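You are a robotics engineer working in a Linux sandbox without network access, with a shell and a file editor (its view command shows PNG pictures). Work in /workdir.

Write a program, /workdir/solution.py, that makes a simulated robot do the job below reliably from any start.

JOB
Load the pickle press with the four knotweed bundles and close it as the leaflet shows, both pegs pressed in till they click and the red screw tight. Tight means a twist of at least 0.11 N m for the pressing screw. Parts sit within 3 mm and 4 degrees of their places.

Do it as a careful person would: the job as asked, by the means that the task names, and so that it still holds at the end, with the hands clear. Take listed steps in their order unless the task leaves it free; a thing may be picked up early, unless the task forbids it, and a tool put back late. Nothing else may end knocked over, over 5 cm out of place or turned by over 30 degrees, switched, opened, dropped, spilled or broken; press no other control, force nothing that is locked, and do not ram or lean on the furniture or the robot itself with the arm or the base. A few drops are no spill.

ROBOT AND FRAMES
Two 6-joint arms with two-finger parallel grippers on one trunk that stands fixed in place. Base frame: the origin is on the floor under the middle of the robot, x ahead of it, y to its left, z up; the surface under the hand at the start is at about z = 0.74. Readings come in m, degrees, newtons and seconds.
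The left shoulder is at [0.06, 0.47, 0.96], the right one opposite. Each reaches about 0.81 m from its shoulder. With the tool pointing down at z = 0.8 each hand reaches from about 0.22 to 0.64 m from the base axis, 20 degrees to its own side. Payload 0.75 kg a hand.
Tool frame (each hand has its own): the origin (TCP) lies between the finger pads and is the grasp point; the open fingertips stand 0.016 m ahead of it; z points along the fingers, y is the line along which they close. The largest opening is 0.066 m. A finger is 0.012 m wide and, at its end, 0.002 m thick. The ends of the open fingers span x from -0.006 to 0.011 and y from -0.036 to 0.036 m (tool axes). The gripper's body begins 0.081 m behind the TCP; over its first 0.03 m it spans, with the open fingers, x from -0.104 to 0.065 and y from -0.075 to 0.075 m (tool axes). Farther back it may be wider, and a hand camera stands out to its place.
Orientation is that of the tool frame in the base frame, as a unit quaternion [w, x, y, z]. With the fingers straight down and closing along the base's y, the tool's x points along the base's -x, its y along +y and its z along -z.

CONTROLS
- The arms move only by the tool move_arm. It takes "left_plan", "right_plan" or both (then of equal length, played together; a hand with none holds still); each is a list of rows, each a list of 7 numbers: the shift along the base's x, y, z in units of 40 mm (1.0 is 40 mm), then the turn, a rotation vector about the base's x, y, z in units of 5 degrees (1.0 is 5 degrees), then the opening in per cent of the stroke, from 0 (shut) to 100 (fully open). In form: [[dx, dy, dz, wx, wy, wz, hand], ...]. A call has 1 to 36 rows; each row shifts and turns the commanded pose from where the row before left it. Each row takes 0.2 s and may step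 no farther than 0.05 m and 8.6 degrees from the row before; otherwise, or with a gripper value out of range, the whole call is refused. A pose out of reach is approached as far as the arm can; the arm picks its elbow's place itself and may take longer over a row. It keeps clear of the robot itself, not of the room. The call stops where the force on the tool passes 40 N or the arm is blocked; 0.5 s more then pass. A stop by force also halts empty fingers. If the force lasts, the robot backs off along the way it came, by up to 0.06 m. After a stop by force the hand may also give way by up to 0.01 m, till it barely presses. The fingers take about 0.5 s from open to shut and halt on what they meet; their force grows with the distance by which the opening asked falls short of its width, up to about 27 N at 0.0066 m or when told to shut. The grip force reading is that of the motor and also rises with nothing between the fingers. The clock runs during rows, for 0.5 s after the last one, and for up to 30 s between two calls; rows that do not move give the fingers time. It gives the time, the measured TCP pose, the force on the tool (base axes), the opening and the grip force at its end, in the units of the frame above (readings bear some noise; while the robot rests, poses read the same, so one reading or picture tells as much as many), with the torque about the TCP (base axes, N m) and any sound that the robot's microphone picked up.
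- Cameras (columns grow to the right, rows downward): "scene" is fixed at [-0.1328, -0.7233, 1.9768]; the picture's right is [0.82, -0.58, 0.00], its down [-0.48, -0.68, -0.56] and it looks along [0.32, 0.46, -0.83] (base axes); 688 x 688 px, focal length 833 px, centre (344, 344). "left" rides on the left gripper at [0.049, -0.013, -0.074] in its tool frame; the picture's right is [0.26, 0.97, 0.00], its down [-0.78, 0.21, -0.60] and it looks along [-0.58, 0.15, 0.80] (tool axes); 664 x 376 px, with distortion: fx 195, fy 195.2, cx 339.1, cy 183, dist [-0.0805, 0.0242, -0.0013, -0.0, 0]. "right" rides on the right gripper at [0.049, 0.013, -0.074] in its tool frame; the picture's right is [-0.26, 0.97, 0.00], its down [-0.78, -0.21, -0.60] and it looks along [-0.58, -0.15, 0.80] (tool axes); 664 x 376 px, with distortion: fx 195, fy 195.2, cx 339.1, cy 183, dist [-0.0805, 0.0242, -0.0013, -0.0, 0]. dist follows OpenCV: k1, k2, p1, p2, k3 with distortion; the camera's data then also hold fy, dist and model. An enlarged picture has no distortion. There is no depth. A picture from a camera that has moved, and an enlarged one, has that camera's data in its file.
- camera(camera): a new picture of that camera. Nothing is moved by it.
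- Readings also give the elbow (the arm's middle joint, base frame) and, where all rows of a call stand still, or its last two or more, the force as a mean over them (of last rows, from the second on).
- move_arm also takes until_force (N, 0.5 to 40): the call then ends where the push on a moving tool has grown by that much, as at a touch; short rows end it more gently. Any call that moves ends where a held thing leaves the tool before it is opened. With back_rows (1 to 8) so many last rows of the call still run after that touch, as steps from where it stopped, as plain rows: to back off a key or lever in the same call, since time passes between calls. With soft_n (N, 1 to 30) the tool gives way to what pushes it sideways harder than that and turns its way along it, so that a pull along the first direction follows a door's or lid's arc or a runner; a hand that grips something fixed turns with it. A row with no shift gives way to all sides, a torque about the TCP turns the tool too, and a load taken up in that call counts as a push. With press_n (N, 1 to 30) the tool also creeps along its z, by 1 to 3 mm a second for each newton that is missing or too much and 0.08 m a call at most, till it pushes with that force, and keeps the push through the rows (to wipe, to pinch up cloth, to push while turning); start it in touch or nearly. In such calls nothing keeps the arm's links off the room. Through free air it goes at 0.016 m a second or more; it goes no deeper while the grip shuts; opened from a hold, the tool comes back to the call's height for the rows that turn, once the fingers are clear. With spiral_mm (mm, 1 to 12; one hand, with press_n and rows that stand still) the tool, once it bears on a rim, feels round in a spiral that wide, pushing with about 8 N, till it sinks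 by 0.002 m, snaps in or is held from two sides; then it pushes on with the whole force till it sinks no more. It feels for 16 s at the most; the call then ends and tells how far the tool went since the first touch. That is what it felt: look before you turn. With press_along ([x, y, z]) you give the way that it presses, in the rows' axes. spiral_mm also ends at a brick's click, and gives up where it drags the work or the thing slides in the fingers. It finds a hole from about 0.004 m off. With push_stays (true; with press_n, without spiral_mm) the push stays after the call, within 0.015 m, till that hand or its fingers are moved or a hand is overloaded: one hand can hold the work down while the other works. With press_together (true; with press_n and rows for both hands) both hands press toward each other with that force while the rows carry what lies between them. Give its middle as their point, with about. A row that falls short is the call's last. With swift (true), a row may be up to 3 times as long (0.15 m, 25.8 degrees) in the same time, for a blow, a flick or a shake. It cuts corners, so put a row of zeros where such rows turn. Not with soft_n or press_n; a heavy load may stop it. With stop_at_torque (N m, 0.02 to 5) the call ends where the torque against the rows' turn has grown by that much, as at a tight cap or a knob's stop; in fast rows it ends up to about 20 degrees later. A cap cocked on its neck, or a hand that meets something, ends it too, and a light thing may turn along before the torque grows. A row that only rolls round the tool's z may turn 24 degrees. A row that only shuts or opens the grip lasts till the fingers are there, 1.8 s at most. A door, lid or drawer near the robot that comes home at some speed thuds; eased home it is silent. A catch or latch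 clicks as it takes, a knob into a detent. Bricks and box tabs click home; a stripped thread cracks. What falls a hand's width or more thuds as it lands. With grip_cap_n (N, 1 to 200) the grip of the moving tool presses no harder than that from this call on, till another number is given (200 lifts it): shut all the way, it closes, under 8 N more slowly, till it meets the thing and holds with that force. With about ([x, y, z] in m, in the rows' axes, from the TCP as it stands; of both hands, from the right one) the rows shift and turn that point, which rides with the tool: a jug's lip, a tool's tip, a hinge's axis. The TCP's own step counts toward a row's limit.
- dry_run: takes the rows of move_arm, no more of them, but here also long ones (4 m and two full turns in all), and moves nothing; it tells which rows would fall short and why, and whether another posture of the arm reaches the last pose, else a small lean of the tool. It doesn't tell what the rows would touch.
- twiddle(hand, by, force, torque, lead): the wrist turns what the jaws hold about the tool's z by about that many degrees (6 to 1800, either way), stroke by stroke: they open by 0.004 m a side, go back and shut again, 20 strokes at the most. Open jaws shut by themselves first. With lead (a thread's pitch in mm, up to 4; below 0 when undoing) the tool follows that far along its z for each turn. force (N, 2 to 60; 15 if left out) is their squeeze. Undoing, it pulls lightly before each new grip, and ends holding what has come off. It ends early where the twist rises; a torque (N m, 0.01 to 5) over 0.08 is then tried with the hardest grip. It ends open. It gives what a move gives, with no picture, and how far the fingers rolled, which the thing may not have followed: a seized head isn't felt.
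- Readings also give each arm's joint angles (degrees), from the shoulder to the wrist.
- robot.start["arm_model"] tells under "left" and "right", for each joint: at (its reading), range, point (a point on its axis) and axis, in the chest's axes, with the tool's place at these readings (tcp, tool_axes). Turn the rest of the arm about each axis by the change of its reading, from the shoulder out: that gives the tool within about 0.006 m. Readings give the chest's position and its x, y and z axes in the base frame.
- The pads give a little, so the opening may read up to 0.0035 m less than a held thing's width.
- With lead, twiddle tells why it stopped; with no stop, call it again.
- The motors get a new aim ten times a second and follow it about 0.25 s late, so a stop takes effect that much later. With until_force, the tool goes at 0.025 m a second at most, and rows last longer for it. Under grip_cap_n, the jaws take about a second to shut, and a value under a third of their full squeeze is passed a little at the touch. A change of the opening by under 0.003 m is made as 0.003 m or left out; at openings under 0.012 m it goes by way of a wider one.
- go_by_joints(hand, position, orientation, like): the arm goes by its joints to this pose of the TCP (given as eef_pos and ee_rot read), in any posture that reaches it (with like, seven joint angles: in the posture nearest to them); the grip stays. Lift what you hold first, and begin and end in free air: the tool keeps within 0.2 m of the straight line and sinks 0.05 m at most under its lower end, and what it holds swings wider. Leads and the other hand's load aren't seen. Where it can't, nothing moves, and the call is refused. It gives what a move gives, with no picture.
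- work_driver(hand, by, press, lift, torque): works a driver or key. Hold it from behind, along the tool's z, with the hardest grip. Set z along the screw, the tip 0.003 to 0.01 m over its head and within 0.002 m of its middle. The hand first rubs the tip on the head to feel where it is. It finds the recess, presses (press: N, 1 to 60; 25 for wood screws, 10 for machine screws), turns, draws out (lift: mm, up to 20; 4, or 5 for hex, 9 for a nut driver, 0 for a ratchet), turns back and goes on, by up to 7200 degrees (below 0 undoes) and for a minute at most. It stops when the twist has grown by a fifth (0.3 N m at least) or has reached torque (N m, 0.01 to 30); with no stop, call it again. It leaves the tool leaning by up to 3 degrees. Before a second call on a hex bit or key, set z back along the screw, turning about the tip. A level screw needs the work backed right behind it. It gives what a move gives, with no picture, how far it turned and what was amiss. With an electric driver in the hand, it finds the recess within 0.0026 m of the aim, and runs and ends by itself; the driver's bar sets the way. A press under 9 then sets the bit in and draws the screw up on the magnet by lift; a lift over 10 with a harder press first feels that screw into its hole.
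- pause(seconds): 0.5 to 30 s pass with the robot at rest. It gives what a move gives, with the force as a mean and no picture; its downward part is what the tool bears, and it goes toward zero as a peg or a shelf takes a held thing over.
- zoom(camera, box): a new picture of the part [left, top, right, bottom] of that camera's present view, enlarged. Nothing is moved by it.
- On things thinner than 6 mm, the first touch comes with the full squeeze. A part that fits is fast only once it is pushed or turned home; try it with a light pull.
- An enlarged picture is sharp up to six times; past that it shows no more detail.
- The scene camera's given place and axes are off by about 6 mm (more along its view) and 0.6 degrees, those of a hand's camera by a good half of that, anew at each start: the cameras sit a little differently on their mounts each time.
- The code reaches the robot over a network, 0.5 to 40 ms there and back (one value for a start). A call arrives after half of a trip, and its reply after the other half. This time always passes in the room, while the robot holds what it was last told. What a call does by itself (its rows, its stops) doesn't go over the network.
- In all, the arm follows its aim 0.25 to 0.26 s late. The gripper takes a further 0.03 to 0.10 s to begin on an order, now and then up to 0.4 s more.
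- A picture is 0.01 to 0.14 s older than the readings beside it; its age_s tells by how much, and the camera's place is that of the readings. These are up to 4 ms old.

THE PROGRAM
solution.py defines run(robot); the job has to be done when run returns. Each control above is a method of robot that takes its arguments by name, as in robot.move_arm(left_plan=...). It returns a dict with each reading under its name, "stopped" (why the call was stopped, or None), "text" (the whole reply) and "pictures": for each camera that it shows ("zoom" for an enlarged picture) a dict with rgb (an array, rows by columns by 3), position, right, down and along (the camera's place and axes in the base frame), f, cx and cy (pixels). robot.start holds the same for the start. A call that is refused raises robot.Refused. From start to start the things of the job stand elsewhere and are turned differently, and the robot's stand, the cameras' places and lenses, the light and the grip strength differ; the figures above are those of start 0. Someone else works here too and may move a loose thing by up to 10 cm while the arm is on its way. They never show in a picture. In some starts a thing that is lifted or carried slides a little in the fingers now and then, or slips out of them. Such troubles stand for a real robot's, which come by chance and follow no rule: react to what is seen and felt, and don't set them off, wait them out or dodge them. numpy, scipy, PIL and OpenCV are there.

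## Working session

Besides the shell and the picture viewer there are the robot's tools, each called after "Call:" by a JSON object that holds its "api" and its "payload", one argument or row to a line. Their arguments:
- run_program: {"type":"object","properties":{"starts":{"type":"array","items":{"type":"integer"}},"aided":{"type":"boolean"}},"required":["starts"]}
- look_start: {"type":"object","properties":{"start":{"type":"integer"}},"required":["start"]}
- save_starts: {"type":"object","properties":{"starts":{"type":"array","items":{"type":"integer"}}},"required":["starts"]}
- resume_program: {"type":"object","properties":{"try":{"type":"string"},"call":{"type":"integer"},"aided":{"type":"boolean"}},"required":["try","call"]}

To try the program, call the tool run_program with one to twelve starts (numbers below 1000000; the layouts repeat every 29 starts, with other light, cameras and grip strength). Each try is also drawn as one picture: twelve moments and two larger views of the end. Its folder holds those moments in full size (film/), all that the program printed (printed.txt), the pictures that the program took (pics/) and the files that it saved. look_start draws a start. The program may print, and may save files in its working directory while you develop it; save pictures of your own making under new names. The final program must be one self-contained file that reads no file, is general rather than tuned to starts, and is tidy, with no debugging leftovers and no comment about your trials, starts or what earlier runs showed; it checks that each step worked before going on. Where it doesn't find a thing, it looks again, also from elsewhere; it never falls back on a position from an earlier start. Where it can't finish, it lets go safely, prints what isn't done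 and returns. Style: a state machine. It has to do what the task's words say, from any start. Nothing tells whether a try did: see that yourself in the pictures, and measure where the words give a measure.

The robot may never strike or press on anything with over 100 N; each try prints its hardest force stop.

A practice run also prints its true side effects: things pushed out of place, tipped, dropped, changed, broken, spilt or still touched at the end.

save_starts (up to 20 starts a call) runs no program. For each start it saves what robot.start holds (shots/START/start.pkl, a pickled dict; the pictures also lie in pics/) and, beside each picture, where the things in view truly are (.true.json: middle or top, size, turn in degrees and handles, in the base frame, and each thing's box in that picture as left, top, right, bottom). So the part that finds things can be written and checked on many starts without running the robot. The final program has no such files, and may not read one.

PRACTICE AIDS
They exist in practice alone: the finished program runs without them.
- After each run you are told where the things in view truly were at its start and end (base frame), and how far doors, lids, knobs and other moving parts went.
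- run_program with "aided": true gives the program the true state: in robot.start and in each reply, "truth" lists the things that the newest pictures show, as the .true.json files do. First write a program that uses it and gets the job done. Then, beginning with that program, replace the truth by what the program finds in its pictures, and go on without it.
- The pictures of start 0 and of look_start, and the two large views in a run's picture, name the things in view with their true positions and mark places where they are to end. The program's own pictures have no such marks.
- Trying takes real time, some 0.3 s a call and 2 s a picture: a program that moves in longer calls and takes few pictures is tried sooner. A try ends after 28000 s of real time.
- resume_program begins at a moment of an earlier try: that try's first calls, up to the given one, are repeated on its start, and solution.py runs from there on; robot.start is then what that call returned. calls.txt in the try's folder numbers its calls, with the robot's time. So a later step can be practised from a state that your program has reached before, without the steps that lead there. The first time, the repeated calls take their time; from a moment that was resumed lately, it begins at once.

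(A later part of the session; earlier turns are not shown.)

```bash
cd /workdir; cat src/i_job.py
```

```text
# ---------------------------------------------------------------- the job

class Seat:
    """A place in the tub's frame (mm), with the poses in which a part may be brought there.

    entry: how far over the seat the part first meets the press
    drops, rolls, aside: from what heights, how far tipped about its y and how far off in x it is let go
    """

    def __init__(self, x, z, entry, yaws=(0, 180), drops=(0,), rolls=(0,), aside=0):
        self.at, self.entry = shift(x, 0, z), entry
        ways = [(drop, roll, yaw) for roll in rolls for drop in drops for yaw in yaws]
        self.poses = np.array([shift(x + aside, 0, z + drop) @ spin(Y, roll) @ spin(UP, yaw)
                               for drop, roll, yaw in ways])
        self.surcharges = np.array([0.1 * (drop - drops[0]) + 0.05 * abs(roll) for drop, roll, _ in ways])


ALL_ROUND = range(0, 360, 15)
GRID_SEAT = Seat(0, 4, 62, drops=(3,))
BUNDLE_SEATS = ([Seat(x, 21.7, 58, drops=(8, 11), rolls=(-6, 6, 0), aside=-2.5 * np.sign(x)) for x in (60.5, -60.5)]
                + [Seat(x, 21.7, 58, drops=(8, 12, 17)) for x in (23, -23)])
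PLATE_SEAT = Seat(0, 35.4, 31, drops=(3,))
RIM_SEAT = Seat(0, 60.5, 5.5)
PEG_SEATS = [Seat(x, 78, 15.8, ALL_ROUND) for x in (LUG, -LUG)]
SCREW_SEAT = Seat(0, 108.5, 17.6, ALL_ROUND)
WING_GRASPS = [Grasp((0, 0, 0.6), 7, 56, 66, yaw) for yaw in (90, -90)]
FINGERTIP_GRASPS = [Grasp((0, 0, 7.5), 0, 0, 0, yaw, lean) for yaw in range(0, 360, 30) for lean in (-24, -12, 0, 12, 24)]
COVERS = (GRID, PLATE, LID)
THREAD_PITCH = 4 * MM
TIGHT = 0.17


class State(Enum):
    SURVEY = "find the parts"
    TUB = "stand the tub within easy reach"
    GRID = "put the grid into the tub"
    BUNDLES = "lay the four bundles on the grid"
    PLATE = "put the plate on the bundles"
    LID = "put the lid on"
    PEGS = "press both pegs in till they click"
    SCREW = "put the screw into the lid"
    TIGHTEN = "tighten the screw"
    CLEAR = "take the hands away"
    DONE = "nothing"


class PressJob(Worker):
    """Each state's handler does one piece of work and returns the next state, or raises a Setback.

    A part counts as fitted once it has the tub as its carrier.
    """

    PATIENCE = 16

    def __init__(self, robot):
        self.tub, self.lid = Thing("tub", TUB), Thing("lid", LID)
        self.grid, self.plate, self.screw = Thing("grid", GRID), Thing("plate", PLATE), Thing("screw", SCREW)
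        self.bundles = [Thing("bundle", BUNDLE) for _ in BUNDLE_SEATS]
        self.pegs = [Thing("peg", PEG) for _ in PEG_SEATS]
        super().__init__(robot, [
            Thing("leaflet", LEAFLET), Thing("press board", PRESS_BOARD), Thing("bundle board", BUNDLE_BOARD),
            self.tub, self.lid, self.grid, self.plate, self.screw, *self.bundles, *self.pegs])
        self.calibrated, self.clicked, self.straightenings = set(), set(), 0
        self.handlers = {
            State.SURVEY: self.survey, State.TUB: self.place_tub, State.GRID: self.fit_grid,
            State.BUNDLES: self.fit_bundle, State.PLATE: self.fit_plate, State.LID: self.fit_lid,
            State.PEGS: self.fit_peg, State.SCREW: self.fit_screw, State.TIGHTEN: self.tighten,
            State.CLEAR: self.clear}

    def run(self):
        state, setbacks = State.SURVEY, 0
        while state is not State.DONE and setbacks < self.PATIENCE:
            try:
                if setbacks:
                    self.recover()
                if state not in (State.SURVEY, State.CLEAR):
                    self.find()
                state, setbacks = self.handlers[state](), 0
            except (Setback, self.robot.Refused, np.linalg.LinAlgError) as trouble:
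                print(f"Trying to {state.value}: {trouble}")
                setbacks += 1
                self.fumbles += not isinstance(trouble, Slide)
        if state is State.DONE:
            print("The press is loaded and closed, both pegs have clicked and the screw is tight.")
        else:
            self.give_up(state)

    def recover(self):
        """Get clear after a setback, in which the tub may have been nudged."""
        if self.tub.known and self.tub.carrier is None:
            self.map.loosen(self.tub, spread((4, 4, 0), (0, 0, 2.5)))
        for hand in self.hands:
            if hand not in self.parked:
                self.map.loosen(hand, spread(2 * min(self.fumbles, 4), 0.3 * min(self.fumbles, 4)))
                with suppress(Setback):
                    self.retreat(hand)
                    self.uncover_tub(hand)

    def uncover_tub(self, hand):
        """Take a load out from over the tub, where it is in the cameras' way."""
        tub = self.tub.pose if self.tub.known else self.tub.last_seen
        if hand.load not in (None, self.tub) and norm((hand.load.pose - tub)[:2, 3]) < 0.14:
            homeward = unit((hand.arm.shoulder - hand.pose[:3, 3]) * [1, 1, 0])
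            self.travel(hand, moved(hand.pose, 0.02 * UP + 0.14 * homeward))

    def give_up(self, state):
        """Set down what is held, at a free place if one can be had, and take the hands away."""
        for hand in self.hands:
            for way in (self.put_aside, self.put_aside, self.put_aside, self.put_down_here, self.park, self.park):
                with suppress(Setback, self.robot.Refused):
                    if bool(hand.load) != (way == self.park):
                        way(hand)
        states = list(State)
        print("Not done: " + "; ".join(left.value for left in states[states.index(state):-2]))

    # -- steps common to all parts

    def loose(self, things):
        """Those things that are not fitted yet; if one of them is in a hand or in the tub, just that one."""
        things = [thing for thing in things if thing.carrier is not self.tub]
        return [thing for thing in things if thing.carrier or self.over_tub(thing)][:1] or things

    def over_tub(self, thing):
        return (abs(self.in_tub(thing)[:2, 3]) < [0.11, 0.054]).all()

    def in_tub(self, thing):
        return inverse(self.tub.pose) @ thing.pose

    def vacant(self, seats, things):
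        return [seat for seat in seats
                if not any(thing.carrier is self.tub and gap(thing.local, seat.at)[0] < 12 * MM for thing in things)]

    def easiest(self, things, seat):
        """The thing that is most easily brought to a seat."""
        def cost(thing):
            planner = Planner(self.room(thing), self.hands, GRASPS[thing.shape])
            takes = planner.takes(thing)
            return min(planner.direct(takes, puts).cost, 12 + takes.min())

        if len(things) == 1:
            return things[0]
        puts = Planner(self.room(), self.hands, GRASPS[things[0].shape]).puts(
            self.tub.pose @ seat.poses, seat.entry + 25, seat.surcharges)
        return min(things, key=cost)

    def over(self, hand, goal, height):
        """The tool pose that holds the load some mm over a pose in the tub's frame."""
        return self.tub.pose @ raised(goal, height) @ inverse(hand.load.local)

    def post_watcher(self, hand, tool):
        """Bring the other hand to where it sees the tub, and the load with the tool at a pose. Returns that hand."""
        watcher, at = self.other(hand), tool @ hand.load.local
        obstacles = hand.obstacles(tool)
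        middle = (at[:3, 3] + apply(self.tub.pose, RIM_SEAT.at[:3, 3]) / 2) / 1.5
        tools, costs = self.posts(watcher, middle, Room(self.room_for(watcher).obstacles + obstacles + hand.burden(tool)))
        if len(tools) == 0:
            return None
        rays = unit(at[:3, 3] - (tools @ watcher.mount)[:, :3, 3])
        merits = (self.eyes.shares(watcher, tools, hand.load, at, obstacles)
                  + 1.5 * self.eyes.shares(watcher, tools, self.tub, self.tub.pose)
                  + np.minimum(norm(np.cross(rays, unit(at[:3, 3] - (tool @ hand.mount)[:3, 3]))), 0.85)
                  + 0.4 * np.minimum(abs(rays @ tool[:3, 1]), 0.5))
        self.travel(watcher, tools[(merits - costs).argmax()])
        self.look(watcher, self.tub)
        return watcher

    def see_tub(self, camera):
        """Bring a camera into step with the tub, by its rim and by the grid while that is in sight."""
        bare = self.grid.carrier is self.tub and sum(bundle.carrier is self.tub for bundle in self.bundles) < 2
        return any([self.eyes.observe(camera, self.tub), bare and self.eyes.observe(camera, self.grid, firm=True)])

    def sight(self, hand, watcher=None, hole=None):
        """Measure the load against the tub, or against a hole in it, with both hands' cameras."""
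        thing, tub_seen, load_seen = hand.load, [], []
        for camera in filter(None, (watcher, hand)):
            if hole is not None:
                tub_seen.append(self.eyes.pinpoint(camera, self.tub, apply(self.tub.pose, hole)))
            else:
                tub_seen.append(thing is self.lid or self.see_tub(camera))
            load_seen.append(self.see_load(camera, hand))
        if not any(load_seen) or thing.shape in COVERS and not (load_seen[0] or self.fumbles > 2):
            raise Setback(f"the {thing.name} is not to be made out in the fingers")
        if not any(tub_seen) and not (thing.shape in COVERS and self.fumbles > 0):
            raise Setback("the tub is not to be seen")

    def hover(self, hand, watcher, goal, height, tolerance, hole=None):
        """Hold the load lined up (within a tolerance, mm) some mm over a pose in the tub's frame."""
        thing = hand.load
        marks = thing.shape.bounds if hole is None else np.array([thing.shape.points[:, 2].min() * UP, 0 * UP])
        for attempt in range(7):
            level = height + (0 if attempt else 9)
            self.settle(hand, self.over(hand, goal, level + 14), self.over(hand, goal, level), tries=min(2 + attempt, 4))
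            self.sight(hand, watcher, hole)
            distance, angle = gap(inverse(hand.grasp.tool), thing.local)
            if distance > 5 * MM or angle > 7:
                raise Slide(f"the {thing.name} has slid in the fingers")
            misses = (apply(self.in_tub(thing), marks) - apply(goal, marks)) / MM - level * UP
            if (attempt or tolerance > 2) and abs(misses * [1, 1, 0.3]).max() < tolerance * (0.85 + 0.15 * attempt):
                return
        raise Setback(f"the {thing.name} could not be lined up")

    def bring(self, thing, seat, margin, tolerance, hole=None):
        """Fetch a thing and hold it a margin (mm) short of entering at its seat.

        Returns the hand, the watching hand if there is one, and the pose aimed at in the tub's frame.
        """
        plan = self.fetch(thing, self.tub.pose @ seat.poses, seat.entry + 25, seat.surcharges)
        hand, goal = plan.hand, seat.poses[plan.choice]
        height = seat.entry + margin - (goal[2, 3] - seat.at[2, 3]) / MM
        watcher = self.post_watcher(hand, self.over(hand, goal, height))
        if not watcher:
            self.park(self.other(hand))
        if thing.shape not in COVERS or not watcher:
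            self.face(hand, self.tub, self.over(hand, goal, height + 20))
            self.look(hand, self.tub)
        self.travel(hand, self.over(hand, goal, height + 25))
        self.map.loosen(thing, spread((1.5, 0.1, 1.5), (0.3, 2, 0.3), hand.pose))
        self.hover(hand, watcher, goal, height, tolerance, hole)
        return hand, watcher, goal

    def enter_tub(self, hand, goal, heights):
        """Lower the load into the tub through some heights (mm) over its goal."""
        if self.lower(hand, self.over(hand, goal, 0), heights, 5.5) > heights[-1] + 5.5:
            self.line(hand, raised(hand.pose, 15))
            raise Setback(f"the {hand.load.name} caught on the tub")

    def sits(self, thing, cameras, seat, within):
        """Look at a part that was let go at its seat. Tells whether it is within (mm, degrees) of it."""
        local = self.in_tub(thing)
        flat = moved(spin(UP, yaw_of(local)), np.r_[local[:2, 3], seat.at[2, 3]])
        self.map.enter(thing, self.tub.pose @ flat, spread((1.5, 1.5, 0.5), (0.7, 0.7, 1.5)), self.tub, self.tub)
        self.map.loosen(self.tub, spread((1, 1, 0), (0, 0, 0.6)))
        if not any([self.see_tub(camera) and self.eyes.observe(camera, thing) for camera in cameras if camera]):
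            return False
        distance, angle = min((gap(thing.local, seat.at @ spin(UP, yaw)) for yaw in (0, 180)), key=lambda off: off[1])
        return distance < within[0] * MM and angle < within[1]

    def review(self, thing, hand, watcher, seat, within):
        """Count a part as fitted if it is seen to sit in its place."""
        self.face(hand, thing, hand.pose, 1.0)
        if not self.sits(thing, (hand, watcher), seat, within):
            self.map.enter(thing, thing.pose, spread(1, 1), beside=thing)
            raise Setback(f"the {thing.name} does not sit in its place")

    def lay(self, hand, watcher, goal):
        """Let the load go at a pose in the tub's frame, just over its seat, so that nothing is dragged along."""
        marks = hand.load.shape.bounds
        for _ in range(3):
            self.settle(hand, self.over(hand, goal, 8), self.over(hand, goal, 0), within=0.8 * MM, tries=3)
            self.sight(hand, watcher)
            misses = (apply(self.in_tub(hand.load), marks) - apply(goal, marks)) / MM
            if abs(misses.mean(0) * [1, 1, 0.4]).max() < 0.8 and abs(misses[:, :2]).max() < 1.8:
                break
        else:
            if norm(misses.mean(0)[:2]) > 2.3 and self.fumbles < 3:
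                raise Setback(f"the {hand.load.name} does not come to its place")
        self.let_go(hand)

    def fit_flat(self, thing, seat):
        """Put the grid or the plate into the tub."""
        hand, watcher, goal = self.bring(thing, seat, 11, 1.1)
        self.enter_tub(hand, goal, seat.entry - np.array([3, 9, 17]))
        self.see_load(hand, hand)
        if angle_between(self.in_tub(thing)[:3, 2], UP) > 5:
            raise Setback(f"the {thing.name} is askew")
        self.enter_tub(hand, goal, [height for height in (32, 18, 6) if height < seat.entry - 17])
        self.sight(hand, watcher)
        self.lay(hand, watcher, goal)
        self.review(thing, hand, watcher, seat, (4.5, 3.5))

    # -- states

    def survey(self):
        for hand in self.hands:
            if hand not in self.calibrated:
                if not hand.calibrate() and self.fumbles < 4:
                    self.line(hand, moved(hand.pose, 0.025 * X))
                    raise Setback(f"the {hand.name} camera could not make out its fingers")
                self.calibrated.add(hand)
        self.find()
        return State.TUB

    def efforts(self, sites):
        """How awkward the rest of the job would be with the tub at each of some sites."""
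        home = pose(at=TABLE * UP)
        steps = [(self.grid, GRID_SEAT), *zip(self.bundles, BUNDLE_SEATS), (self.plate, PLATE_SEAT),
                 (self.lid, RIM_SEAT), *zip(self.pegs, PEG_SEATS), (self.screw, SCREW_SEAT)]
        wings = np.array([SCREW_SEAT.at @ spin(UP, yaw) @ WING_GRASPS[0].tool for yaw in (0, 120, 240)])
        total = np.minimum(2 * np.min([strain(hand, sites[:, None] @ wings, 50) for hand in self.hands], (0, 2)), 60)
        total += 10 * np.exp(-self.room(self.tub).leeway(apply(sites, TUB.skin)) / (25 * MM))
        for thing, seat in steps:
            planner = Planner(Room([(TUB, home)]), self.hands, GRASPS[thing.shape])
            takes = np.minimum(Planner(self.room(thing), self.hands, planner.grasps).takes(thing), 8)
            goals = seat.poses[::2] if thing.shape.period == 360 else seat.poses[-2:]
            fits = np.array([planner.misfits[g] + planner.place_cost(home @ goals[0], g) if np.isfinite(misfit)
                             else np.inf for g, misfit in enumerate(planner.misfits)])
            usable = np.isfinite(fits)
            tools = sites[:, None, None] @ goals[:, None] @ planner.tools[usable]
            costs = [strain(hand, tools, seat.entry + 25) + (fits + take)[usable] for hand, take in zip(self.hands, takes)]
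            total += np.minimum(np.min(costs, (0, 2, 3)), 30)
        return total

    def place_tub(self):
        tub = self.tub
        sites = self.stages(tub, range(-110, 81, 27), range(-90, 91, 30), 20)
        sites = sites[:len(sites) // 2]
        efforts = self.efforts(np.vstack([tub.pose[None], sites]))
        extra = efforts - efforts.min()
        if tub.carrier is None and extra[0] < 6:
            return State.GRID
        sites = np.vstack([sites, sites @ spin(UP, 180)])
        plan = self.fetch(tub, sites, 32, np.tile(extra[1:], 2))
        self.set_down(plan.hand, sites[plan.choice])
        self.face(plan.hand, tub, plan.hand.pose)
        self.look(plan.hand, tub)
        return State.GRID

    def fit_grid(self):
        self.fit_flat(self.grid, GRID_SEAT)
        return State.BUNDLES

    def fit_bundle(self):
        seats, bundles = self.vacant(BUNDLE_SEATS, self.bundles), self.loose(self.bundles)
        if not seats:
            return State.PLATE if self.straightenings >= 6 or self.bundles_lie_right() else State.BUNDLES
        bundle = self.easiest(bundles, seats[0])
        if bundle.carrier is None and self.over_tub(bundle):
            self.see_tub(self.inspect(bundle))
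            seat = min(seats, key=lambda seat: gap(seat.at, self.in_tub(bundle))[0])
            if self.in_tub(bundle)[2, 3] < seat.at[2, 3] + 5 * MM and self.fumbles < 4:
                self.straighten(bundle, seat)
                return State.BUNDLES
        hand, watcher, goal = self.bring(bundle, seats[0], 7, 2.5)
        self.enter_tub(hand, goal, (38, 22, 8))
        self.lay_bundle(hand, watcher, goal, seats[0])
        return State.BUNDLES

    def lay_bundle(self, hand, watcher, goal, seat):
        """Let a bundle go over its bay, allowing for how it slides off fingers that are tipped."""
        bundle, slant = hand.load, self.tub.pose[:3, 0] @ hand.pose[:3, 2]
        self.sight(hand, watcher)
        self.lay(hand, watcher, moved(goal, (seat.at[0, 3] - 7 * MM * slant - goal[0, 3]) * X))
        self.review(bundle, hand, watcher, seat, self.bundle_tolerance())

    def bundle_tolerance(self):
        """How far (mm, degrees) a bundle may seem to lie off; less is asked the more has been tried."""
        return np.add((2.5, 3.4), 0.15 * self.straightenings + 4 * (self.straightenings >= 6))

    def bundles_lie_right(self):
        """Look over all four bundles. Those that are off their places count as loose again."""
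        hand = self.inspect(self.tub)
        for bundle in self.bundles:
            seat = min(BUNDLE_SEATS, key=lambda seat: gap(seat.at, bundle.local)[0])
            if not self.sits(bundle, [hand], seat, self.bundle_tolerance() + 0.3):
                self.map.enter(bundle, bundle.pose, spread(1, 1), beside=bundle)
                return False
        return True

    def straighten(self, bundle, seat):
        """Set right a bundle that lies in its bay but off its place."""
        planner = Planner(self.room(bundle), self.hands, BAY_GRASPS)
        goals = self.tub.pose @ seat.poses
        plan = planner.direct(3 * planner.takes(bundle), planner.puts(goals, 30, seat.surcharges))
        self.straightenings += 1
        if self.straightenings > 6:
            self.map.enter(bundle, bundle.pose, spread(0, 0), beside=bundle, carrier=self.tub)
            return
        if np.isinf(plan.cost):
            raise Setback("no hand can straighten the bundle")
        hand = plan.hand
        self.take(plan, bundle, 12)
        revised = self.onward(hand, goals, 30, seat.surcharges)
        goal = seat.poses[(revised if np.isfinite(revised.cost) else plan).choice]
        self.lay_bundle(hand, self.post_watcher(hand, hand.pose), goal, seat)

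    def fit_plate(self):
        self.fit_flat(self.plate, PLATE_SEAT)
        return State.LID

    def lid_is_down(self):
        """Whether all of the lid's lip has sunk into the tub."""
        corners = apply(self.in_tub(self.lid), block(79, 49, (0, 0)))
        return corners[:, 2].max() < RIM_SEAT.at[2, 3] + 2.7 * MM

    def fit_lid(self):
        tub, lid = self.tub, self.lid
        hand, watcher, goal = self.bring(lid, RIM_SEAT, 10, 1.3)
        self.line(hand, self.over(hand, goal, 5))
        for _ in range(3):
            hand.arm.feel(-hand.local[2, :3], 8, 4)
            self.check(hand)
            self.map.loosen(lid, spread(0.5, 1))
            self.sight(hand, watcher)
            if self.lid_is_down():
                break
        else:
            self.map.loosen(tub, spread((7, 7, 0), (0, 0, 3)))
            self.line(hand, raised(hand.pose, 30))
            raise Setback("the lid did not sink into the tub")
        self.let_go(hand)
        self.map.loosen(lid, spread(1, 0.7))
        seen = [self.eyes.observe(camera, lid) for camera in (watcher, hand) if camera]
        if not (any(seen) and self.lid_is_down()):
            raise Setback("the lid does not sit in its place")
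        level = moved(spin(UP, yaw_of(lid.pose @ inverse(goal))), np.r_[lid.pose[:2, 3], tub.pose[2, 3]])
        self.map.enter(tub, level, spread((1, 1, 1.5), 0.7), beside=lid)
        tub.shape = LIDDED_TUB
        self.things.remove(lid)
        return State.PEGS

    def plug(self, thing, seat):
        """Bring a peg or the screw to its hole and put its tip in. Returns what bring does."""
        hole = seat.at[:3, 3] + (seat.entry * MM + thing.shape.points[:, 2].min()) * UP
        hand, watcher, goal = self.bring(thing, seat, 5, 0.9, hole)
        for _ in range(3):
            heights = seat.entry - np.array([0, 3, 6, 9])
            if self.lower(hand, self.over(hand, goal, 0), heights) < seat.entry - 3.5:
                return hand, watcher, goal
            self.hover(hand, watcher, goal, seat.entry + 5, 0.9, hole)
        raise Setback(f"the {thing.name} did not find its hole")

    def push_till_click(self, hand, target):
        """Push straight down over a tool pose, harder and harder and with a wiggle. Tells whether a click was heard."""
        arm = hand.arm
        arm.heard = ""
        for force in range(6, 28, 3):
            forces = 3.5 * (force > 10) * np.array([X, Y, -X, -Y, 0 * X]) - force * UP
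            there = moved(target, (hand.pose[2, 3] - target[2, 3]) * UP)
            pushed = arm.push(hand.as_read(there), forces @ hand.local[:3, :3])
            clicked = "snap" in arm.heard or "click" in arm.heard
            if clicked or not pushed or hand.pose[2, 3] < target[2, 3] - 9 * MM:
                break
        arm.resync()
        self.check(hand)
        return clicked

    def make_sure_it_is_in(self, hand, watcher, seat):
        """Keep hold of a peg or the screw, and lift it off, unless it is seen to stand in its hole."""
        thing = hand.load
        self.map.loosen(thing, spread((2, 0.2, 2), (1, 8, 1), hand.pose))
        self.map.loosen(self.tub, spread((2, 2, 0), (0, 0, 1.5)))
        with suppress(Setback):
            self.sight(hand, watcher)
            local = self.in_tub(thing)
            if angle_between(local[:3, 2], UP) < 12 and local[2, 3] < seat.at[2, 3] + (seat.entry - 4) * MM:
                return
        self.line(hand, raised(hand.pose, 25))
        raise Setback(f"the {thing.name} did not go into its hole")

    def stand_in_hole(self, thing, seat, hand, watcher):
        """Let go of a peg or the screw in its hole, and see that it stands there."""
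        self.let_go(hand)
        local = self.in_tub(thing)
        upright = moved(spin(UP, yaw_of(local)), np.r_[seat.at[:2, 3], local[2, 3]])
        self.map.enter(thing, self.tub.pose @ upright, spread((0.7, 0.7, 2.5), 2.5), beside=self.tub, carrier=self.tub)
        self.map.loosen(self.tub, spread((3, 3, 0), (0, 0, 2)))
        seen = [self.eyes.observe(camera, self.tub) and self.eyes.observe(camera, thing)
                for camera in (watcher, hand) if camera]
        return any(seen) and gap(thing.local, seat.at)[0] < 12 * MM

    def press_peg(self, peg):
        """Press a peg that stands in its hole home with the fingertips."""
        planner = Planner(self.room(peg), self.hands, FINGERTIP_GRASPS)
        costs = planner.takes(peg)
        if np.isinf(costs.min()):
            raise Setback("no hand can press on the peg")
        h, g = np.unravel_index(costs.argmin(), costs.shape)
        hand, tips = self.hands[h], planner.tools[g]
        self.park(self.other(hand))
        self.face(hand, self.tub, raised(peg.pose @ tips, 50))
        self.look(hand, self.tub)
        hand.arm.grip(2 * MM)
        self.travel(hand, raised(peg.pose @ tips, 26))
        self.look(hand, self.tub)
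        self.settle(hand, raised(peg.pose @ tips, 24), raised(peg.pose @ tips, 10))
        self.lower(hand, peg.pose @ tips, (2, -1, -4))
        clicked = self.push_till_click(hand, raised(peg.pose @ tips, -5))
        depth = (peg.pose @ tips)[2, 3] - hand.pose[2, 3]
        self.line(hand, raised(hand.pose, 45))
        peg.local = moved(peg.local, -depth * UP)
        self.map.loosen(peg, spread((0.5, 0.5, 2), 1))
        self.map.loosen(self.tub, spread((3, 3, 0), (0, 0, 2)))
        self.look(hand, self.tub)
        if not clicked and not (self.eyes.observe(hand, peg) and peg.local[2, 3] < PEG_SEATS[0].at[2, 3] + 2 * MM):
            raise Setback("the peg did not click")
        self.clicked.add(peg)

    def fit_peg(self):
        standing = [peg for peg in self.pegs if peg.carrier is self.tub and peg not in self.clicked]
        seats = self.vacant(PEG_SEATS, self.pegs)
        if standing:
            self.press_peg(standing[0])
        elif seats:
            peg = self.easiest(self.loose(self.pegs), seats[0])
            hand, watcher, goal = self.plug(peg, seats[0])
            if self.push_till_click(hand, self.over(hand, goal, 0)):
                self.clicked.add(peg)
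            else:
                self.make_sure_it_is_in(hand, watcher, seats[0])
            if not self.stand_in_hole(peg, seats[0], hand, watcher) and peg not in self.clicked:
                self.map.forget(peg)
                raise Setback("the peg does not stand in its hole")
        return State.PEGS if standing or seats else State.SCREW

    def fit_screw(self):
        hand, watcher, goal = self.plug(self.screw, SCREW_SEAT)
        if self.lower(hand, self.over(hand, goal, 0), (5, 2, -1, -4, -7), (6, 5, 4, 4, 4)) > 5:
            raise Setback("the screw stuck in its hole")
        hand.arm.resync()
        if not self.stand_in_hole(self.screw, SCREW_SEAT, hand, watcher):
            self.map.forget(self.screw)
            raise Setback("the screw does not stand in its hole")
        return State.TIGHTEN

    def screw_axis(self):
        return self.tub.pose @ moved(spin(UP, yaw_of(self.screw.local)), self.screw.local[2, 3] * UP)

    def tighten(self):
        """Turn the screw by its wings, half a turn at a time, till it holds against the twist."""
        tub, screw = self.tub, self.screw
        options = [(strain(hand, self.screw_axis() @ grasp.tool, 50), hand, grasp.tool) for hand in self.hands
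                   for grasp in WING_GRASPS
                   if -166 < hand.arm.postures(hand.as_read(self.screw_axis() @ grasp.tool))[5] < 16]
        if not options:
            raise Setback("no hand reaches the screw from above")
        _, hand, wings = min(options, key=lambda option: option[0])
        arm = hand.arm
        self.park(self.other(hand))
        self.retreat(hand)
        arm.grip(Arm.OPEN)
        self.face(hand, tub, raised(self.screw_axis() @ wings, 50))
        self.look(hand, tub)
        self.travel(hand, raised(self.screw_axis() @ wings, 42))
        self.look(hand, tub)
        self.map.loosen(screw, spread((0.3, 0.3, 1), (0.5, 0.5, 3)))
        if not self.eyes.observe(hand, screw):
            raise Setback("the screw is not to be made out")
        self.settle(hand, raised(self.screw_axis() @ wings, 36), raised(self.screw_axis() @ wings, 21))
        push = 2 * MM
        for _ in range(14):
            self.line(hand, self.screw_axis() @ wings)
            if abs(arm.grip(0) - 55.5 * MM) > 3 * MM:
                arm.grip(Arm.OPEN)
                raise Setback("the fingers did not close on the screw's wings")
            start, before = arm.posture[5], tub.pose
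            held = inverse(hand.pose) @ screw.pose
            degrees = min(180, 140 - start)
            tight = arm.twist(arm.commanded @ shift(x=2.6), degrees, THREAD_PITCH * degrees / 360 + push, TIGHT)
            at = hand.pose @ held
            arm.grip(Arm.OPEN)
            self.map.loosen(tub, spread((2, 2, 0), (0, 0, 5)))
            self.look(hand, tub)
            along = (yaw_of(before) - yaw_of(tub.pose) + 180) % 360 - 180
            sunk = THREAD_PITCH * (arm.posture[5] - start - along) / 360
            screw.local = moved(spin(UP, yaw_of(inverse(tub.pose) @ at)), (screw.local[2, 3] - sunk) * UP)
            self.map.loosen(screw, spread((0.3, 0.3, 1), (0.5, 0.5, 2)))
            self.eyes.observe(hand, screw)
            if tight and screw.local[2, 3] < SCREW_SEAT.at[2, 3] - 7 * MM:
                self.line(hand, raised(hand.pose, 45))
                return State.CLEAR
            push = min(push + 4 * MM * (along > 5), 10 * MM)
            wings = wings if arm.posture[5] < 16 else spin(UP, 180) @ wings
            self.check(hand, arm.follow([arm.postures(hand.as_read(raised(self.screw_axis() @ wings, 3)))]))
        raise Setback("the screw does not get tight")

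    def clear(self):
        for hand in self.hands:
            self.park(hand)
        return State.DONE


def run(robot):
    PressJob(robot).run()
```

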